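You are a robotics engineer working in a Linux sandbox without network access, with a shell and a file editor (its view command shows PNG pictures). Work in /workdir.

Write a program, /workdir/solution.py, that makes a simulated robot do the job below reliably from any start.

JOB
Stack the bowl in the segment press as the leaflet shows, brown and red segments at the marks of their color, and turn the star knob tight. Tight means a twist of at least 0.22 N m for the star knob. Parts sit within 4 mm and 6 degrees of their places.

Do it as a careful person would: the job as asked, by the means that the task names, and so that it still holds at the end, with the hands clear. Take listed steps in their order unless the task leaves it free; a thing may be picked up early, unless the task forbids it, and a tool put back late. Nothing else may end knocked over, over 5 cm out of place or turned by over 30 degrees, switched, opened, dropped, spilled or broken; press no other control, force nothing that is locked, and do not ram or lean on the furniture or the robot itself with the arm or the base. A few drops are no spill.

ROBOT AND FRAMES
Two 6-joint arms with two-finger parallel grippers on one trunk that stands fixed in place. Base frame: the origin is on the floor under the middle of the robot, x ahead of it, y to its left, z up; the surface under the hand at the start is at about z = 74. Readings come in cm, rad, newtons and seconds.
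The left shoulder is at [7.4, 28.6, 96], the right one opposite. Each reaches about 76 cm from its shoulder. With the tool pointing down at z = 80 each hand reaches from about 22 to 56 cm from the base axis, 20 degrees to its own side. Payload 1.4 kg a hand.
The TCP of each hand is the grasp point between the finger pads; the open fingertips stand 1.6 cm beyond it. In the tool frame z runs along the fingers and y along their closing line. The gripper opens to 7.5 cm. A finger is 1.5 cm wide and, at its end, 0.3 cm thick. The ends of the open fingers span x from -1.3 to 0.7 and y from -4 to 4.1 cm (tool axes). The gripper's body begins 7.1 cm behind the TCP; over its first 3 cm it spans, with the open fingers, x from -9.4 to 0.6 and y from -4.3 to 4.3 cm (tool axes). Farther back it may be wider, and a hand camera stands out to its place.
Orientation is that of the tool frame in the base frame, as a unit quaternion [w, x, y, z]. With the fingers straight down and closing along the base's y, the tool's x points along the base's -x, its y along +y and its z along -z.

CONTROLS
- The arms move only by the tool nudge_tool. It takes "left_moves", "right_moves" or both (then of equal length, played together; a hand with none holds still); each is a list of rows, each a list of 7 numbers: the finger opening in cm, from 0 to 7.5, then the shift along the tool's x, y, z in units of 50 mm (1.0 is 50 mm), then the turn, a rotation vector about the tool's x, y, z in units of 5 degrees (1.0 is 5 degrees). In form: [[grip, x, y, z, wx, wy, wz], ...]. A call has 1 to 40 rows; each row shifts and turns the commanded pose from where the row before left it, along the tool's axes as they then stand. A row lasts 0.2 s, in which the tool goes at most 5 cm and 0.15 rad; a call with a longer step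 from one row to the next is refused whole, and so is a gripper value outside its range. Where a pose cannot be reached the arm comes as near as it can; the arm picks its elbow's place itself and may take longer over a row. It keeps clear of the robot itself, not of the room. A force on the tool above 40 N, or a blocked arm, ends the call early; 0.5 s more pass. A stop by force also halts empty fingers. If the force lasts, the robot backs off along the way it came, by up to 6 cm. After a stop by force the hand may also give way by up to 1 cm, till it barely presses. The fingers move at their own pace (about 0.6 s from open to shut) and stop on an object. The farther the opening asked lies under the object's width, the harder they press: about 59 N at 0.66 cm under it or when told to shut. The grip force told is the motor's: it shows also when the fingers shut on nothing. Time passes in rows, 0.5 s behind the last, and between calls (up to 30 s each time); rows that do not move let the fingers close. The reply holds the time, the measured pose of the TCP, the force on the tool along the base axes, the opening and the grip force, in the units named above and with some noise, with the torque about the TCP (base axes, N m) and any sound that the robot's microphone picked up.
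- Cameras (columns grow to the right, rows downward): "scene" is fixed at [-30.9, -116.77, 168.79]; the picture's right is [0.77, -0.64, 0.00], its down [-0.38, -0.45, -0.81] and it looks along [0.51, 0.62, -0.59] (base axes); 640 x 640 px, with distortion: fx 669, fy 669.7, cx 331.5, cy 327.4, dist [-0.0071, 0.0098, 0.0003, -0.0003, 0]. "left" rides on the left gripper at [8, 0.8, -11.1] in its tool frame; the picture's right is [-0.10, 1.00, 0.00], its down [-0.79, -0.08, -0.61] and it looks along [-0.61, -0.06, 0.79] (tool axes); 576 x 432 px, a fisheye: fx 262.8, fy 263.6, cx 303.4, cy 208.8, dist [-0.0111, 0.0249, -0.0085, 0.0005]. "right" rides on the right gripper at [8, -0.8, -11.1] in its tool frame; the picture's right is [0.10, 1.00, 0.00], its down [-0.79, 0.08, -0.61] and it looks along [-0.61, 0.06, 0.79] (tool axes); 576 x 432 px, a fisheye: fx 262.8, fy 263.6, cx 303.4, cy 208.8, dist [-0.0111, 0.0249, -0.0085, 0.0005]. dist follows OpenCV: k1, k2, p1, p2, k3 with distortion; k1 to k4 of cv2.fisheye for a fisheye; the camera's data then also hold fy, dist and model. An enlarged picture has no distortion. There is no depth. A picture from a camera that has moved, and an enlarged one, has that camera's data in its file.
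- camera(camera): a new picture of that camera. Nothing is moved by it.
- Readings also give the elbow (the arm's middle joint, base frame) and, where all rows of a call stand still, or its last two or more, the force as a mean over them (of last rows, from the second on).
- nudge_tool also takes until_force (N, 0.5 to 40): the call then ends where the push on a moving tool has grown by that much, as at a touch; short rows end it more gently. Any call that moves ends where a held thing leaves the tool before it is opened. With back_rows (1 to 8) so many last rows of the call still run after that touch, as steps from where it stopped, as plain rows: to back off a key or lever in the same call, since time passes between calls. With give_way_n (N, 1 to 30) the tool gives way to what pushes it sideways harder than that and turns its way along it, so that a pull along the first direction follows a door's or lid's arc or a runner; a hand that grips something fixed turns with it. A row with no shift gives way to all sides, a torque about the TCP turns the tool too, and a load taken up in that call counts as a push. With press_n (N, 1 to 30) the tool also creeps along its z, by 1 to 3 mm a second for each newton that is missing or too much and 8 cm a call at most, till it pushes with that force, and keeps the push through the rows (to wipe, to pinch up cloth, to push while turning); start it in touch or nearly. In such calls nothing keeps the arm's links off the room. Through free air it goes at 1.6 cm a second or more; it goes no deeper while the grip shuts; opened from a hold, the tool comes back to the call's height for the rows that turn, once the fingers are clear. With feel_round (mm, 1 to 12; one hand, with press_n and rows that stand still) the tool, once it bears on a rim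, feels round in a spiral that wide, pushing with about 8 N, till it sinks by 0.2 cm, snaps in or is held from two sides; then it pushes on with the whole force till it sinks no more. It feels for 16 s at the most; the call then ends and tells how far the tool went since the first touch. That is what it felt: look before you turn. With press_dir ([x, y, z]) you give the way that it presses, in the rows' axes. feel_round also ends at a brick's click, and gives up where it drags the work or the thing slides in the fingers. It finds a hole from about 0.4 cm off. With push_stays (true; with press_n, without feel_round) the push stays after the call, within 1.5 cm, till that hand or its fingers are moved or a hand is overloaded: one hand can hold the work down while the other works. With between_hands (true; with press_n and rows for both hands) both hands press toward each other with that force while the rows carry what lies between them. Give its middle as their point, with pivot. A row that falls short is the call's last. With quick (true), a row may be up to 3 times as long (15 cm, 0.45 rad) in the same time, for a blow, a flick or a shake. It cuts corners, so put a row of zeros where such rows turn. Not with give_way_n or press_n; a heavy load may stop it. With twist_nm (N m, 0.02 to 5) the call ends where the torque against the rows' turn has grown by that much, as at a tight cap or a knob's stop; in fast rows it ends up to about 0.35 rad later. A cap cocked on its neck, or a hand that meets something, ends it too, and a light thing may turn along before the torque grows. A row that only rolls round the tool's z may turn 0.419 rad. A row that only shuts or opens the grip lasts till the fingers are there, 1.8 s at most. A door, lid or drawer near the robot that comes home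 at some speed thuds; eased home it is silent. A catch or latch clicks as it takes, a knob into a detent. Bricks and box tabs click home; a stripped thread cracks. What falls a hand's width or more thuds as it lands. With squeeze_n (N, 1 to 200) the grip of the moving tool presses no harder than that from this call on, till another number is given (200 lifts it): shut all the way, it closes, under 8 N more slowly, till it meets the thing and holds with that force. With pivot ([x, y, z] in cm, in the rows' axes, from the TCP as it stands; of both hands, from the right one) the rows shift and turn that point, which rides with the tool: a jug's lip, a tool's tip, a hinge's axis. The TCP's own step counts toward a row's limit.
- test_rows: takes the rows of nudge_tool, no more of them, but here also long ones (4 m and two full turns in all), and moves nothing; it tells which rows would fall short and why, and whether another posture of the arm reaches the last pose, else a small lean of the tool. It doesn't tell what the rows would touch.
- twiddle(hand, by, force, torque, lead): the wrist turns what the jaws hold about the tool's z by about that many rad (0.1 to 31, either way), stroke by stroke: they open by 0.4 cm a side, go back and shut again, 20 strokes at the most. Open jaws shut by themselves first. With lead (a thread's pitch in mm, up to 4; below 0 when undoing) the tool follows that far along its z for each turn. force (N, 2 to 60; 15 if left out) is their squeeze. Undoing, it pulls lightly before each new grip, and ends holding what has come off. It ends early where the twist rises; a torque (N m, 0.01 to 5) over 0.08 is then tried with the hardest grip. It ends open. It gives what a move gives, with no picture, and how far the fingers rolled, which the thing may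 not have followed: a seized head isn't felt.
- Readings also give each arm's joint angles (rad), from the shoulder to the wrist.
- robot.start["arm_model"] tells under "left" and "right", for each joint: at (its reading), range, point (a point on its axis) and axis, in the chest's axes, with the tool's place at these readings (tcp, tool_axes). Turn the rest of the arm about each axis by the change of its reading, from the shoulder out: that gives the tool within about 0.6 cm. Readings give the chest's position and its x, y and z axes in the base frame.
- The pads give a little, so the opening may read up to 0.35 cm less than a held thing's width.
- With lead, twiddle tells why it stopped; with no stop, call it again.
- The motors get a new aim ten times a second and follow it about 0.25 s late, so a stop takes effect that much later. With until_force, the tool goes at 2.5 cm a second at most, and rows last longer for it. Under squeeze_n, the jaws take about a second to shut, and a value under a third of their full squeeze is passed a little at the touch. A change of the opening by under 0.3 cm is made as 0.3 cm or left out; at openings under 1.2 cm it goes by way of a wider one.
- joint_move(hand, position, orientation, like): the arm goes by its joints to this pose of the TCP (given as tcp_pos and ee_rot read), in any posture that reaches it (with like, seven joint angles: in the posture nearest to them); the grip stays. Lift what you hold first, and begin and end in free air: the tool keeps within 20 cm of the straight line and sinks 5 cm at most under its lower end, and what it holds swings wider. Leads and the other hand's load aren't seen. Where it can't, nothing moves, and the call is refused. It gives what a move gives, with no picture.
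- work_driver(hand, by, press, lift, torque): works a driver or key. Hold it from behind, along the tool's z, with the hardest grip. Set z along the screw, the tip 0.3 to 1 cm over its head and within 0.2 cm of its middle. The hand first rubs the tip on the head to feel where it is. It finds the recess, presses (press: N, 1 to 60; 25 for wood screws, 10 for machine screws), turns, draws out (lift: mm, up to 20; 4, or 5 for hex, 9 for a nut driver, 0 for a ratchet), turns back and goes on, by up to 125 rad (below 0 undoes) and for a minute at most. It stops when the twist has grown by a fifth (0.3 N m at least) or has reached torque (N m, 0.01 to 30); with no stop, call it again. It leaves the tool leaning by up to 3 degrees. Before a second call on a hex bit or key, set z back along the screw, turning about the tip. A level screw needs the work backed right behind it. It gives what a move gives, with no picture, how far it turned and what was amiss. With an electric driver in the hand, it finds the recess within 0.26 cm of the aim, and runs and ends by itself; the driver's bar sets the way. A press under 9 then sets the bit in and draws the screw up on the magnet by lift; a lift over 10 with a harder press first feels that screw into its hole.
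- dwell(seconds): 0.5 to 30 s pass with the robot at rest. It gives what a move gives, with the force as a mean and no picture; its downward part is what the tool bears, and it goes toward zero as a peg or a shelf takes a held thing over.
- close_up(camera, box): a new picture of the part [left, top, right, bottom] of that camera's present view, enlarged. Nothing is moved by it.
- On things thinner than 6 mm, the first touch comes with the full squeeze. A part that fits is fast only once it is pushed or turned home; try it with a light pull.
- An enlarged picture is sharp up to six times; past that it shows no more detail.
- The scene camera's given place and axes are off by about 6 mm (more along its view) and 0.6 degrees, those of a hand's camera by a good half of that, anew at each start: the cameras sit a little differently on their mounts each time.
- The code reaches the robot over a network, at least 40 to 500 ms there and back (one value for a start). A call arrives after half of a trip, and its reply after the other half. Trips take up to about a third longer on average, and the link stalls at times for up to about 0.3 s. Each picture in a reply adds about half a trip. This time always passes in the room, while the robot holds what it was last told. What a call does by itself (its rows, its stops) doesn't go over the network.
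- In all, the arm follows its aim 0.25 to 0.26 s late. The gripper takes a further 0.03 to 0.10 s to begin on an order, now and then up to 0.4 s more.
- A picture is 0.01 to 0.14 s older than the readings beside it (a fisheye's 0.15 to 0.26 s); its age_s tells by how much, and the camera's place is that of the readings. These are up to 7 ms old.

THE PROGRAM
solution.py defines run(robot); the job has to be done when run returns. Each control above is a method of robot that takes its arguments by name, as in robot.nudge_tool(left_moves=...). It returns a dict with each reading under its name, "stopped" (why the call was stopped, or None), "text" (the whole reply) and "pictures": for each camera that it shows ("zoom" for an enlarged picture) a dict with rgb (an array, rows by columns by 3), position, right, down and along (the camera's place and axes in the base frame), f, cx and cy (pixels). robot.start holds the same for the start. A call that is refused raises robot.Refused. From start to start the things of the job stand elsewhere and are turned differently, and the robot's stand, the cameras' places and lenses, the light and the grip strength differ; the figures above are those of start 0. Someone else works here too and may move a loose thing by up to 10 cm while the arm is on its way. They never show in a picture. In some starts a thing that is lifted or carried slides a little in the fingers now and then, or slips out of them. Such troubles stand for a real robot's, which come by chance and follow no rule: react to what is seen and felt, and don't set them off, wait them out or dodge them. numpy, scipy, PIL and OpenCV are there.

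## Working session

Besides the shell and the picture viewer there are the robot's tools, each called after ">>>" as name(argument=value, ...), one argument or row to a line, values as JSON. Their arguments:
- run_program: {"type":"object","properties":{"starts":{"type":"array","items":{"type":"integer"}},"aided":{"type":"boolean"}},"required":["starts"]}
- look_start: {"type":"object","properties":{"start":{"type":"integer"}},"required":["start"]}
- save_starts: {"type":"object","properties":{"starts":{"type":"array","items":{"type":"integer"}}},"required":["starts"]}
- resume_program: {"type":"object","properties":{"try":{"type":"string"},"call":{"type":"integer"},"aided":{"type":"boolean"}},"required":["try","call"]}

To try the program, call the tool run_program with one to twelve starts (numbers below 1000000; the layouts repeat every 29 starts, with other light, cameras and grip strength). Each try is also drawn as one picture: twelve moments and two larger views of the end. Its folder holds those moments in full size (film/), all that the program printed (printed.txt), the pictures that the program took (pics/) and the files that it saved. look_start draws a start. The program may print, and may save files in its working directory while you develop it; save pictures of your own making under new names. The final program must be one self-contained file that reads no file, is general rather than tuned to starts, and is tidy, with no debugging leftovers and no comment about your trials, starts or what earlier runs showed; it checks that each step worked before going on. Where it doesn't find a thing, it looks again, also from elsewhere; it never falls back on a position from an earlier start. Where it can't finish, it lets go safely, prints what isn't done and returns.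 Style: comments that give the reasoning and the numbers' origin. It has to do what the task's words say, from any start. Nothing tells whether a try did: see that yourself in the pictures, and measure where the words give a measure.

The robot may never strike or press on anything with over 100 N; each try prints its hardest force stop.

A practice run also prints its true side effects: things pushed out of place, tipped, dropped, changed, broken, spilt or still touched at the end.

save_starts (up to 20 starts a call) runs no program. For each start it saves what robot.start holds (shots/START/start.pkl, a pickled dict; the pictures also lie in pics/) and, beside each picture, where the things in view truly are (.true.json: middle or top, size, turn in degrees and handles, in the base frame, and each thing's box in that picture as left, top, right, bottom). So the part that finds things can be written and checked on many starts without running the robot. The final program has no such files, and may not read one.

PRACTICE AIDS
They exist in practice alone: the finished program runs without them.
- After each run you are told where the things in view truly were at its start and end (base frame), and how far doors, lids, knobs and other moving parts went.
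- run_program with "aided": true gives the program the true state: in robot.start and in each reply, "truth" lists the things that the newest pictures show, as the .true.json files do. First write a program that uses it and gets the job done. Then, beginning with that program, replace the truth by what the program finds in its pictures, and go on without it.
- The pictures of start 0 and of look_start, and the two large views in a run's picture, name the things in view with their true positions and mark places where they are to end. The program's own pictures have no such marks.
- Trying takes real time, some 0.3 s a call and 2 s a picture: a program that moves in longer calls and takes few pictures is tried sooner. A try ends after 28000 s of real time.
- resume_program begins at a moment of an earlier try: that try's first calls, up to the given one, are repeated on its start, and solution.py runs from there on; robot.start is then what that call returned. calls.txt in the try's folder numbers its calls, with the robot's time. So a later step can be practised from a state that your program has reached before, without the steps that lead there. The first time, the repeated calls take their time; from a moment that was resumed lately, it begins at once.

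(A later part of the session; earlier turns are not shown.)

>>> run_program(
  starts=[0,1],
)

```text
start 0: the program ran to its end; ended at 987 s after 737 calls; force stops 0; side effects: none; picture: runs/011_start0/film.png
truly, at the start (base frame, cm): segment press middle [38.7, -20.0, 83.3], turned -90.0 degrees; maple segment middle [31.5, -5.0, 76.6], turned -95.0 degrees; walnut segment middle [31.5, 8.6, 76.6], turned -88.0 degrees; maple segment middle [31.5, 1.8, 76.6], turned -92.0 degrees; padauk segment middle [26.0, 25.8, 75.5], turned -153.0 degrees; maple segment middle [37.7, -5.0, 76.6], turned -89.0 degrees; walnut segment middle [39.1, 9.6, 76.6], turned 113.0 degrees; maple segment middle [37.7, 1.8, 76.6], turned -86.0 degrees; padauk segment middle [36.2, 19.8, 76.6], turned -17.0 degrees; maple segment middle [43.9, -5.0, 76.6], turned -94.0 degrees; walnut segment middle [43.9, 8.6, 76.6], turned -87.0 degrees; maple segment middle [43.9, 1.8, 76.6], turned -91.0 degrees; padauk segment middle [41.8, 17.2, 76.6], turned 99.0 degrees; centering spider middle [53.4, 2.5, 79.0], turned 40.0 degrees; large walnut ring middle [37.3, -40.0, 76.4], turned -90.0 degrees; middle maple ring middle [45.4, -59.5, 76.4], turned -35.0 degrees
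truly, at the end (base frame, cm): segment press middle [38.7, -20.0, 83.3], turned -90.0 degrees; maple segment middle [31.5, -5.0, 76.6], turned -95.0 degrees; walnut segment middle [39.5, -26.7, 79.7], turned 179.0 degrees; maple segment middle [31.5, 1.8, 76.6], turned -92.0 degrees; padauk segment middle [26.0, 25.8, 75.5], turned -153.0 degrees; maple segment middle [37.7, -5.0, 76.6], turned -89.0 degrees; walnut segment middle [32.9, -16.8, 79.1], turned 60.0 degrees; maple segment middle [37.7, 1.8, 76.6], turned -86.0 degrees; padauk segment middle [38.7, -13.4, 79.1], turned 0.0 degrees; maple segment middle [43.9, -5.0, 76.6], turned -94.0 degrees; walnut segment middle [33.8, -16.3, 81.3], turned 61.0 degrees; maple segment middle [43.9, 1.8, 76.6], turned -91.0 degrees; padauk segment middle [33.1, -23.3, 79.1], turned 120.0 degrees; centering spider middle [53.4, 2.5, 79.0], turned 40.0 degrees; large walnut ring middle [37.3, -40.0, 76.4], turned -90.0 degrees; middle maple ring middle [45.4, -59.5, 76.4], turned -35.0 degrees
  rows.append((aim, np.r_[step[:3, 3] / 5, turn_vector(step[:3, :3]) / (5 * DEG)].tolist()))
                                             ~~~~~~~~~~~^^^^^^^^^^^^^^
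  File "solution.py", line 31, in turn_vector
    return Rotation.from_matrix(matrix).as_rotvec()
           ~~~~~~~~~~~~~~~~~~~~^^^^^^^^
  File "scipy/spatial/transform/_rotation.pyx", line 1143, in scipy.spatial.transform._rotation.Rotation.from_matrix
ValueError: Non-positive determinant (left-handed or null coordinate frame) in rotation matrix 0: [[9.8e+71 3.8e+72 1.4e+72]
 [2.7e+72 1.0e+73 3.9e+72]
 [1.2e+72 4.4e+72 1.7e+72]].

start 1: the program ran to its end; ended at 607 s after 392 calls; force stops 0; side effects: none; picture: runs/011_start1/film.png
truly, at the start (base frame, cm): segment press middle [38.7, -20.0, 83.3], turned -90.0 degrees; maple segment middle [25.6, -4.8, 75.5], turned -109.0 degrees; walnut segment middle [29.8, 9.7, 76.6], turned 45.0 degrees; maple segment middle [31.5, -0.1, 76.6], turned -91.0 degrees; padauk segment middle [30.0, 15.6, 76.6], turned 150.0 degrees; maple segment middle [37.7, -5.0, 76.6], turned -89.0 degrees; walnut segment middle [35.8, 10.0, 76.6], turned -97.0 degrees; maple segment middle [36.8, 2.9, 76.6], turned 57.0 degrees; padauk segment middle [37.8, 22.7, 76.6], turned -34.0 degrees; maple segment middle [42.9, -7.0, 76.6], turned -34.0 degrees; walnut segment middle [43.9, 8.6, 76.6], turned -87.0 degrees; maple segment middle [42.7, 1.7, 76.6], turned -79.0 degrees; padauk segment middle [43.9, 15.4, 76.6], turned -95.0 degrees; centering spider middle [53.7, 3.4, 79.0], turned 149.0 degrees; large walnut ring middle [37.3, -40.0, 76.4], turned -90.0 degrees; middle maple ring middle [43.5, -62.5, 76.4], turned -2.0 degrees
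truly, at the end (base frame, cm): segment press middle [38.7, -20.0, 83.3], turned -90.0 degrees; maple segment middle [25.6, -4.8, 75.5], turned -109.0 degrees; walnut segment middle [32.9, -16.4, 79.9], turned 60.0 degrees; maple segment middle [31.5, -0.1, 76.6], turned -91.0 degrees; padauk segment middle [30.0, 15.6, 76.6], turned 150.0 degrees; maple segment middle [37.7, -5.0, 76.6], turned -89.0 degrees; walnut segment middle [41.5, -26.5, 79.9], turned 180.0 degrees; maple segment middle [36.8, 2.9, 76.6], turned 58.0 degrees; padauk segment middle [38.7, -13.4, 79.1], turned -1.0 degrees; maple segment middle [42.9, -7.0, 76.6], turned -33.0 degrees; walnut segment middle [41.4, -26.5, 82.1], turned -179.0 degrees; maple segment middle [42.7, 1.7, 76.6], turned -79.0 degrees; padauk segment middle [43.9, 15.4, 76.6], turned -95.0 degrees; centering spider middle [53.7, 3.4, 79.0], turned 149.0 degrees; large walnut ring middle [37.3, -40.0, 76.4], turned -90.0 degrees; middle maple ring middle [43.5, -62.5, 76.4], turned -2.0 degrees
e 1159, in rows
    rows.append((aim, np.r_[step[:3, 3] / 5, turn_vector(step[:3, :3]) / (5 * DEG)].tolist()))
                                             ~~~~~~~~~~~^^^^^^^^^^^^^^
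  File "solution.py", line 31, in turn_vector
    return Rotation.from_matrix(matrix).as_rotvec()
           ~~~~~~~~~~~~~~~~~~~~^^^^^^^^
  File "scipy/spatial/transform/_rotation.pyx", line 1143, in scipy.spatial.transform._rotation.Rotation.from_matrix
ValueError: Non-positive determinant (left-handed or null coordinate frame) in rotation matrix 0: [[  1.7  -7.6   0.9]
 [-13.6  60.1  -7. ]
 [  1.6  -7.3   0.8]].
```

```bash
cd /workdir; cut -c1-260 runs/011_start0/trace.txt | head -230
```

```text
   9.4 z0 mount left True [-1.2 -0.7 -2.3 -1.4  2.8 -0.3]
  29.4 z7 mount right True [ 1.6  0.3  2.  -3.2  1.6 -1.6]
  42.4 z14    press right 0.78 611 [ -6.1 -30.8  -3.1  -1.1   3.8   6.2]
  46.2 z15    press right 0.78 608 [-0.3 -2.4 -1.7 -0.4  0.9 -0.1]
  52.9 z16    press right 0.74 617 [ 2.   1.2 -1.3  0.2 -0.1 -0. ]
  61.8 z17    press right 0.71 620 [-0.1 -1.3 -0.9 -0.1  0.1 -0. ]
  79.8 z18    press left 0.81 593 [-18.1  13.9 -16.9   2.    1.9   0.1]
  86.7 z19    press left 0.85 585 [ 0.1 -0.8 -0.2 -0.3 -0.1 -0.2]
  91.3 z20    press left 0.79 590 [ 2.6 -0.2  2.1 -0.1 -0.2 -0. ]
  96.8 z21    press left 0.84 574 [-1.9  1.1 -0.8  0.   0.  -0.4]
  96.8 z21 press [ 37.8 -20.3  75.5] 89.51 board [ 47.5 -20.7] [20.2 43.7]
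  96.8 z21 map wr[ 36 -40]t0 mr[ 44 -60]t0 pr[ 66 -64]t12 ss[51  1]t0 bd[ 56 -36]t0 ms[43  1]t0 ms[37  2]t0 ms[30  2]t0 ms[31 -5]t1 ms[37 -5]t1 ms[43 -5]t1 ws[43  8]t0 ws[31  8]t0 ws[38  9]t0 ps[40 17]t0 ps[35 20]t0 ps[26 27]t90 sk[ 31 -61]t0 ww[ 31 -53]t1
  96.8 z21 PLAN walnut segment [30.6  8.5 76.4] right ->  seat 180 cost 10 effort 0 pinch 0 lean 0 0 cpu 33
 140.3 z22    refit TARGET walnut segment [30.6  8.5 76.4] 0.97 [-1.1  4.   6.3  1.2  0.3  0.5]
 148.2 z23    held 0.0 0 [-0. -0. -0. -0. -0. -0.] open 2.36
 161.0 z24    held 0.0 0 [ 0. -0. -0. -0.  0.  0.] open 2.36
 163.2 z25    held 0.0 0 [-0. -0.  0. -0. -0. -0.] open 2.36
 163.2 z25 gate [-2.   2.8 -1.3  0.1  0.3  0.4]
 164.6 z26    held 0.0 0 [-0. -0.  0.  0.  0. -0.] open 2.36
 164.6 z26 gate [-0.2  0.8  0.6  0.1  0.2  0.1]
 166.0 z27    held 0.0 0 [-0. -0.  0.  0. -0. -0.] open 2.36
 166.0 z27 gate [0.  0.8 0.8 0.1 0.2 0.1]
 167.4 z28    held 0.0 0 [ 0. -0.  0.  0.  0. -0.] open 2.36
 167.4 z28 gate [ 0.6 -0.9  1.5  0.3  0.1 -0.3]
 169.1 z29    held 0.0 0 [ 0.  0.  0.  0. -0.  0.] open 2.36
 169.1 z29 gate [ 0.5 -0.2  1.6  0.6  0.1 -0.3]
 171.7 z30    held 0.0 0 [-0.  0.  0. -0.  0. -0.] open 2.36
 171.7 z30 down [-2.9  0.8 -4.9 -0.1  1.  -0. ] [-1.7  1.2  6.1]
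 173.9 z31    held 0.0 0 [ 0.  0.  0. -0. -0.  0.] open 2.36
 173.9 z31 gate [ 1.9  1.   1.2  0.  -0.6  0.1]
 175.3 z32    held 0.0 0 [-0. -0.  0.  0. -0. -0.] open 2.36
 175.3 z32 gate [-0.7 -0.1 -0.3  0.2 -0.2 -0.2]
 176.7 z33    held 0.0 0 [-0.  0.  0.  0.  0. -0.] open 2.36
 176.7 z33 gate [-0.9 -0.2 -0.6  0.2 -0.1 -0.1]
 178.1 z34    held 0.0 0 [-0. -0.  0.  0.  0.  0.] open 2.36
 178.1 z34 gate [-1.3 -0.3 -1.1  0.2 -0.  -0.1]
 179.7 z35    held 0.0 0 [-0.  0. -0.  0.  0.  0.] open 2.36
 179.7 z35 gate [ 0.6 -0.2 -1.6  0.2 -0.4 -0. ]
 183.3 z36    held 0.0 0 [ 0. -0.  0.  0. -0.  0.] open 2.36
 183.3 z36 down [-0.3  1.   1.5  0.1 -0.3 -0.2] [-0.2  1.3  3.1]
 187.2 z37 left [ 2.8  0.9 -4.8  1.3 -3.8 -0.7] 0.86
 187.2 z37 PLAN walnut segment [38.2  9.9 76.9] right ->  seat 60 cost 11 effort 0 pinch 0 lean 16 15 cpu 36
 198.7 z38    refit TARGET walnut segment [38.2  9.9 76.9] 0.97 [2.4 0.  1.7 0.7 0.2 0.1]
 207.6 z39    held 0.0 0 [ 0.  0.  0. -0.  0. -0.] open 2.33
 215.8 z40    held 0.0 0 [ 0. -0.  0.  0. -0.  0.] open 2.33
 218.1 z41    held 0.0 0 [-0.  0.  0. -0.  0. -0.] open 2.33
 218.1 z41 gate [-1.2  2.3 -0.8  0.   0.4  0.1]
 219.5 z42    held 0.0 0 [ 0. -0. -0.  0. -0.  0.] open 2.33
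 219.5 z42 gate [-1.   1.2 -0.3  0.   0.4  0.1]
 220.9 z43    held 0.0 0 [-0.  0.  0.  0.  0.  0.] open 2.33
 220.9 z43 gate [-1.   0.4 -0.1  0.   0.5  0.1]
 222.3 z44    held 0.0 0 [ 0. -0.  0. -0.  0. -0.] open 2.33
 222.3 z44 gate [0.7 0.8 1.6 0.1 0.3 0.1]
 223.9 z45    held 0.0 0 [-0. -0.  0.  0.  0.  0.] open 2.33
 223.9 z45 gate [1.2 0.6 1.9 0.1 0.3 0.1]
 227.6 z46    held 0.0 0 [ 0. -0.  0. -0.  0.  0.] open 2.33
 227.6 z46 down [-0.9  1.2  0.4 -0.2  0.1 -0.2] [-0.3  2.   5.3]
 231.6 z47 left [ 0.6  3.6 -2.9  2.6 -1.  -0.7] 0.8
 231.6 z47 PLAN walnut segment [ 31.8 -17.3  79.6] right ->  seat 60 cost 10 effort 0 pinch 0 lean 2 0 cpu 39
 234.3 z48    refit TARGET walnut segment [ 31.8 -17.3  79.6] 0.78 [-2.  -1.6  3.1 -2.   0.5 -0.3]
 242.0 z49    held 0.0 0 [-0.  0.  0. -0.  0. -0.] open 2.33
 243.5 z50    held 0.0 0 [-0.  0.  0. -0.  0. -0.] open 2.33
 245.7 z51    held 0.0 0 [ 0. -0.  0. -0. -0. -0.] open 2.33
 245.7 z51 gate [ 0.5  1.5 -1.2  0.2 -0.4  0.1]
 247.0 z52    held 0.0 0 [ 0.  0. -0.  0.  0.  0.] open 2.33
 247.0 z52 gate [ 0.5  1.4 -1.2  0.2 -0.4  0.1]
 248.4 z53    held 0.0 0 [-0.  0.  0. -0.  0.  0.] open 2.33
 248.4 z53 gate [ 0.6  1.4 -1.1  0.2 -0.4  0.1]
 249.8 z54    held 0.0 0 [-0.  0. -0. -0.  0. -0.] open 2.33
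 249.8 z54 gate [ 0.6  1.3 -1.1  0.2 -0.4  0.1]
 251.2 z55    held 0.0 0 [-0.  0.  0.  0. -0.  0.] open 2.33
 251.2 z55 gate [ 0.6  1.3 -1.1  0.2 -0.3  0.1]
 254.4 z56    held 0.0 0 [ 0.  0.  0.  0. -0.  0.] open 2.33
 254.4 z56 down [  2.1   1.6 -11.8   0.4  -0.7   0.2] [-0.2 -2.8 13.1]
 256.0 z57    held 0.0 0 [ 0. -0.  0. -0.  0.  0.] open 2.33
 256.0 z57 gate [ 2.2  1.7  1.4  0.5 -0.7  0. ]
 257.4 z58    held 0.0 0 [ 0.  0.  0. -0. -0.  0.] open 2.33
 257.4 z58 gate [-1.7 -4.2  0.6 -0.9  0.4 -0.5]
 259.4 z59    held 0.0 0 [-0.  0.  0. -0. -0. -0.] open 2.33
 259.4 z59 gate [ 0.1  0.3 -0.   0.5  0.3 -0.1]
 261.9 z60    held 0.0 0 [-0.  0.  0. -0. -0. -0.] open 2.33
 261.9 z60 down [  1.1   1.  -11.4   0.1   0.1   0.2] [-3.1  1.5 13.6]
 263.6 z61    held 0.0 0 [-0.  0. -0.  0.  0.  0.] open 2.33
 263.6 z61 gate [ 1.2  1.2  1.6 -0.4 -0.4  0.1]
 264.9 z62    held 0.0 0 [ 0.  0.  0.  0.  0. -0.] open 2.33
 264.9 z62 gate [ 0.5  0.4  0.9  0.3 -0.3 -0.1]
 266.6 z63    held 0.0 0 [ 0.  0.  0.  0. -0.  0.] open 2.33
 266.6 z63 gate [-0.3 -0.3 -0.7  0.2  0.   0.1]
 269.4 z64    held 0.0 0 [-0. -0.  0. -0.  0.  0.] open 2.33
 269.4 z64 down [ -3.7  -2.2 -12.2  -0.3   0.9   0.1] [-2.   2.1 13.6]
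 271.0 z65    held 0.0 0 [-0.  0. -0.  0. -0.  0.] open 2.33
 271.0 z65 gate [-3.6 -2.1  0.8 -0.3  0.9  0.1]
 272.4 z66    held 0.0 0 [ 0.  0.  0. -0. -0.  0.] open 2.33
 272.4 z66 gate [-3.5 -2.   0.8 -0.2  0.8  0.1]
 273.8 z67    held 0.0 0 [ 0.  0.  0. -0.  0. -0.] open 2.33
 273.8 z67 gate [-3.3 -1.8  0.8 -0.2  0.8  0.2]
 275.2 z68    held 0.0 0 [0. 0. 0. 0. 0. 0.] open 2.33
 275.2 z68 gate [-3.1 -1.7  0.8 -0.2  0.7  0.2]
 276.6 z69    held 0.0 0 [ 0.  0.  0. -0.  0. -0.] open 2.33
 276.6 z69 gate [-2.9 -1.5  0.8 -0.2  0.7  0.2]
 280.5 z70    held 0.0 0 [ 0. -0.  0.  0.  0.  0.] open 2.33
 280.5 z70 down [ -2.7  -1.3 -12.   -0.2   0.6  -0.1] [-0.3  2.2 15.1]
 282.1 z71    held 0.0 0 [ 0.  0.  0. -0. -0.  0.] open 2.33
 282.1 z71 gate [ 5.4  4.8  2.   0.4 -0.5  0.3]
 283.7 z72    held 0.0 0 [ 0.  0.  0. -0. -0.  0.] open 2.33
 283.7 z72 gate [ 3.2  2.3 -1.6 -0.1 -0.5  0.2]
 285.3 z73    held 0.0 0 [-0.  0. -0. -0.  0.  0.] open 2.33
 285.3 z73 gate [ 0.8 -0.1 -1.  -0.3 -0.7  0.2]
 286.7 z74    held 0.0 0 [0. 0. 0. 0. 0. 0.] open 2.33
 286.7 z74 gate [ 0.6 -0.1 -1.  -0.3 -0.7  0.2]
 288.1 z75    held 0.0 0 [ 0.  0.  0. -0.  0.  0.] open 2.33
 288.1 z75 gate [-0.4 -0.2  0.2 -0.2 -0.9 -0.2]
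 290.5 z76    held 0.0 0 [-0.  0.  0.  0. -0. -0.] open 2.33
 290.5 z76 down [  0.9   0.2 -10.5   0.9  -0.2   0.3] [ 3.1  2.  15.1]
 294.9 z77 left [  0.7   3.7 -14.7   1.    3.2   1.1] 0.8
 294.9 z77 PLAN walnut segment [ 37.4 -27.2  79.7] right ->  seat 180 cost 10 effort 0 pinch 0 lean 4 0 cpu 43
 303.7 z78    refit TARGET walnut segment [ 37.4 -27.2  79.7] 0.8 [-3.5  0.7  3.7  0.   2.7 -0.5]
 313.8 z79    held 0.0 0 [ 0. -0.  0. -0. -0. -0.] open 2.33
 315.3 z80    held 0.0 0 [ 0. -0.  0.  0.  0. -0.] open 2.33
 317.5 z81    held 0.0 0 [-0. -0. -0. -0.  0. -0.] open 2.33
 317.5 z81 gate [ 1.4 -0.2 -1.4 -0.3 -0.4  0.2]
 319.0 z82    held 0.0 0 [0. 0. 0. 0. 0. 0.] open 2.33
 319.0 z82 gate [ 1.3  0.1 -1.3 -0.5 -0.4 -0.3]
 320.4 z83    held 0.0 0 [-0. -0. -0.  0.  0.  0.] open 2.33
 320.4 z83 gate [ 1.3  0.  -1.3 -0.6 -0.4 -0.3]
 321.8 z84    held 0.0 0 [ 0. -0. -0. -0.  0. -0.] open 2.33
 321.8 z84 gate [ 1.3 -0.  -1.3 -0.6 -0.4 -0.2]
 323.2 z85    held 0.0 0 [-0. -0.  0. -0.  0.  0.] open 2.33
 323.2 z85 gate [ 1.3 -0.1 -1.3 -0.6 -0.4 -0. ]
 326.4 z86    held 0.0 0 [ 0. -0.  0.  0. -0. -0.] open 2.33
 326.4 z86 down [  2.5   0.2 -12.6  -0.5  -0.5   0.3] [-0.3 -2.3 13.1]
 327.8 z87    held 0.0 0 [-0. -0.  0. -0. -0.  0.] open 2.33
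 327.8 z87 gate [ 2.3  0.1  0.  -0.3 -1.8  0.3]
 329.4 z88    held 0.0 0 [ 0. -0.  0.  0.  0.  0.] open 2.33
 329.4 z88 gate [ 2.5  0.1  0.4  0.2 -0.4 -0. ]
 330.8 z89    held 0.0 0 [ 0. -0. -0. -0. -0. -0.] open 2.33
 330.8 z89 gate [ 2.5  0.1  0.4  0.2 -0.4  0. ]
 332.2 z90    held 0.0 0 [ 0. -0.  0. -0. -0. -0.] open 2.33
 332.2 z90 gate [ 2.4  0.   0.3  0.2 -0.4  0. ]
 333.6 z91    held 0.0 0 [ 0. -0. -0.  0.  0.  0.] open 2.33
 333.6 z91 gate [ 2.2 -0.1  0.3  0.3 -0.3  0. ]
 337.7 z92    held 0.0 0 [ 0.  0.  0. -0.  0.  0.] open 2.33
 337.7 z92 down [ -0.8  -0.2 -13.1   0.    0.5  -0.2] [-3.  -0.2 13.8]
 339.3 z93    held 0.0 0 [-0. -0.  0. -0. -0. -0.] open 2.33
 339.3 z93 gate [-0.7 -0.3 -0.1 -0.1  0.4  0.2]
 340.7 z94    held 0.0 0 [ 0.  0. -0.  0. -0.  0.] open 2.33
 340.7 z94 gate [-0.7 -0.3 -0.1 -0.1  0.3  0.2]
 342.1 z95    held 0.0 0 [-0.  0.  0.  0.  0. -0.] open 2.33
 342.1 z95 gate [-0.6 -0.2 -0.1 -0.2  0.2  0.2]
 343.5 z96    held 0.0 0 [ 0. -0.  0. -0. -0.  0.] open 2.33
 343.5 z96 gate [-0.6 -0.2 -0.  -0.2  0.2  0.2]
 344.9 z97    held 0.0 0 [-0.  0.  0.  0.  0.  0.] open 2.33
 344.9 z97 gate [-0.5 -0.2 -0.1 -0.2  0.1  0.2]
 347.1 z98    held 0.0 0 [ 0. -0.  0. -0. -0.  0.] open 2.33
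 347.1 z98 down [ -0.5  -0.1 -13.   -0.3   0.1  -0.4] [-1.9 -1.  13.2]
 348.7 z99    held 0.0 0 [ 0. -0.  0. -0.  0.  0.] open 2.33
 348.7 z99 gate [-0.5 -0.1 -0.  -0.2 -0.  -0.5]
 350.9 z100    held 0.0 0 [-0.  0.  0.  0. -0. -0.] open 2.33
 350.9 z100 down [  0.1  -0.1 -12.4  -0.1  -0.1  -0.2] [ 0.9 -1.6 13.5]
 352.9 z101    held 0.0 0 [ 0. -0.  0. -0. -0.  0.] open 2.33
 352.9 z101 gate [ 9.6  0.9  2.3  0.3 -1.4 -0. ]
 354.5 z102    held 0.0 0 [-0.  0.  0. -0. -0. -0.] open 2.33
 354.5 z102 gate [ 7.6  1.3  3.1  0.6 -1.6  0. ]
 355.9 z103    held 0.0 0 [-0.  0.  0. -0.  0.  0.] open 2.33
 355.9 z103 gate [ 3.2  0.1  0.1  0.3 -1.3 -0.1]
 357.6 z104    held 0.0 0 [-0. -0.  0. -0. -0. -0.] open 2.33
 357.6 z104 gate [-0.6 -0.4  0.3  0.2 -0.5 -0. ]
 359.0 z105    held 0.0 0 [-0.  0.  0. -0. -0. -0.] open 2.33
 359.0 z105 gate [-0.8 -0.1  0.3  0.1 -0.5 -0.7]
 362.8 z106    held 0.0 0 [ 0.  0.  0. -0. -0. -0.] open 2.33
 362.8 z106 down [  1.1  -0.  -12.2  -0.1  -1.   -0.1] [ 3.5  0.8 14.1]
 366.8 z107 left [ -0.8   0.5 -10.1   1.4   5.3  -0.4] 0.78
 366.8 z107 PLAN walnut segment [43.3  8.8 77.1] left ->  seat 60 cost 13 effort 0 pinch 0 lean 11 10 cpu 47
 377.9 z108    refit TARGET walnut segment [43.3  8.8 77.1] 0.95 [-7.8 -4.9 -5.7 -0.4  0.4 -0.4]
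 389.3 z109    held 0.0 0 [ 0.  0.  0.  0.  0. -0.] open 2.33
 397.0 z110    held 0.0 0 [ 0. -0.  0. -0.  0.  0.] open 2.33
 397.0 z110    press left 0.79 513 [ 5.1  1.5 -0.2  0.1 -0.2  0.4]
 398.6 z111    held 0.0 0 [-0. -0.  0. -0. -0. -0.] open 2.33
 398.6 z111 gate [ 2.3  0.1 -8.4  0.4 -0.7  0.1]
 400.0 z112    held 0.0 0 [-0. -0.  0.  0.  0. -0.] open 2.33
 400.0 z112 gate [ 2.3  0.2 -8.4  0.5 -0.6  0.2]
 401.4 z113    held 0.0 0 [ 0.  0.  0. -0. -0.  0.] open 2.33
 401.4 z113 gate [ 2.2  0.3 -8.3  0.5 -0.6  0.3]
 402.8 z114    held 0.0 0 [-0. -0.  0. -0.  0.  0.] open 2.33
 402.8 z114 gate [ 2.2  0.3 -8.3  0.5 -0.6  0.4]
 404.2 z115    held 0.0 0 [-0. -0.  0. -0.  0.  0.] open 2.33
 404.2 z115 gate [ 2.1  0.5 -8.3  0.5 -0.6  0.2]
 407.6 z116    held 0.0 0 [-0. -0.  0.  0.  0.  0.] open 2.33
 407.6 z116 down [  1.7   0.9 -21.2   1.4  -1.2  -0.1] [ 4.6 -4.7 14.3]
 409.2 z117    held 0.0 0 [ 0. -0.  0. -0. -0.  0.] open 2.33
 409.2 z117 gate [-1.7  5.1 -8.3  1.5 -0.3 -0.2]
 411.2 z118    held 0.0 0 [-0. -0.  0.  0.  0. -0.] open 2.33
 411.2 z118 gate [-1.6  5.1 -8.2  1.4 -0.2  0. ]
 412.6 z119    held 0.0 0 [ 0. -0.  0. -0.  0. -0.] open 2.33
 412.6 z119 gate [-1.4  5.2 -8.3  1.4 -0.2  0.1]
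 414.0 z120    held 0.0 0 [-0. -0.  0. -0. -0.  0.] open 2.33
 414.0 z120 gate [-1.2  5.1 -8.2  1.4 -0.2  0.2]
 415.4 z121    held 0.0 0 [ 0. -0.  0. -0. -0.  0.] open 2.33
 415.4 z121 gate [-1.   5.  -8.3  1.4 -0.2  0.3]
 419.0 z122    held 0.0 0 [ 0. -0.  0.  0. -0.  0.] open 2.33
 419.0 z122 down [ -0.9   5.2 -20.9   1.8   0.1   0.1] [ 2.8 -0.1 13.6]
 420.6 z123    held 0.0 0 [ 0. -0.  0.  0. -0. -0.] open 2.33
 420.6 z123 gate [-1.   5.4 -8.2  1.3  0.1 -0.2]
 422.2 z124    held 0.0 0 [ 0. -0.  0. -0. -0. -0.] open 2.33
 422.2 z124 gate [-0.7  5.3 -8.1  1.3  0.2  0.1]
 423.6 z125    held 0.0 0 [-0. -0.  0. -0. -0. -0.] open 2.33
 423.6 z125 gate [-0.7  5.4 -8.1  1.3  0.2  0.2]
 425.2 z126    held 0.0 0 [-0. -0.  0.  0.  0. -0.] open 2.33
 425.2 z126 gate [-0.6  5.4 -8.1  1.3  0.2  0.2]
 426.6 z127    held 0.0 0 [ 0. -0.  0. -0. -0.  0.] open 2.33
 426.6 z127 gate [-0.6  5.4 -8.   1.3  0.3  0.3]
 430.4 z128    held 0.0 0 [ 0.  0.  0. -0. -0. -0.] open 2.33
 430.4 z128 down [ -1.1   5.4 -20.7   2.3  -0.6  -0.3] [ 4.3 -5.  14.3]
 432.0 z129    held 0.0 0 [ 0. -0.  0. -0. -0. -0.] open 2.33
 432.0 z129 gate [-1.   5.6 -7.9  2.1 -0.   0.2]
 433.4 z130    held 0.0 0 [ 0. -0.  0.  0.  0. -0.] open 2.33
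 433.4 z130 gate [-0.6  5.7 -8.1  1.8  0.3  0.3]
 435.0 z131    held 0.0 0 [ 0. -0.  0. -0.  0.  0.] open 2.33
 435.0 z131 gate [-0.4  5.7 -8.   1.6  0.2 -0.1]
 436.4 z132    held 0.0 0 [ 0. -0.  0.  0.  0. -0.] open 2.33
 436.4 z132 gate [-0.4  5.8 -8.   1.6  0.2 -0.2]
 438.0 z133    held 0.0 0 [ 0. -0.  0. -0. -0.  0.] open 2.33
 438.0 z133 gate [-0.3  5.8 -8.   1.6  0.3  0. ]
 441.8 z134    held 0.0 0 [ 0. -0.  0.  0.  0. -0.] open 2.33
 441.8 z134 down [ -0.9   5.6 -20.7   2.5  -0.4  -0.1] [ 5.1 -5.1 14.2]
 443.4 z135    held 0.0 0 [ 0. -0.  0.  0.  0.  0.] open 2.33
 443.4 z135 gate [-0.6  6.2 -8.2  1.4  0.5 -0. ]
 444.8 z136    held 0.0 0 [ 0. -0.  0. -0. -0.  0.] open 2.33
 444.8 z136 gate [-0.2  6.2 -8.1  1.3  0.5 -0.1]
 446.2 z137    held 0.0 0 [ 0. -0.  0. -0. -0.  0.] open 2.33
```

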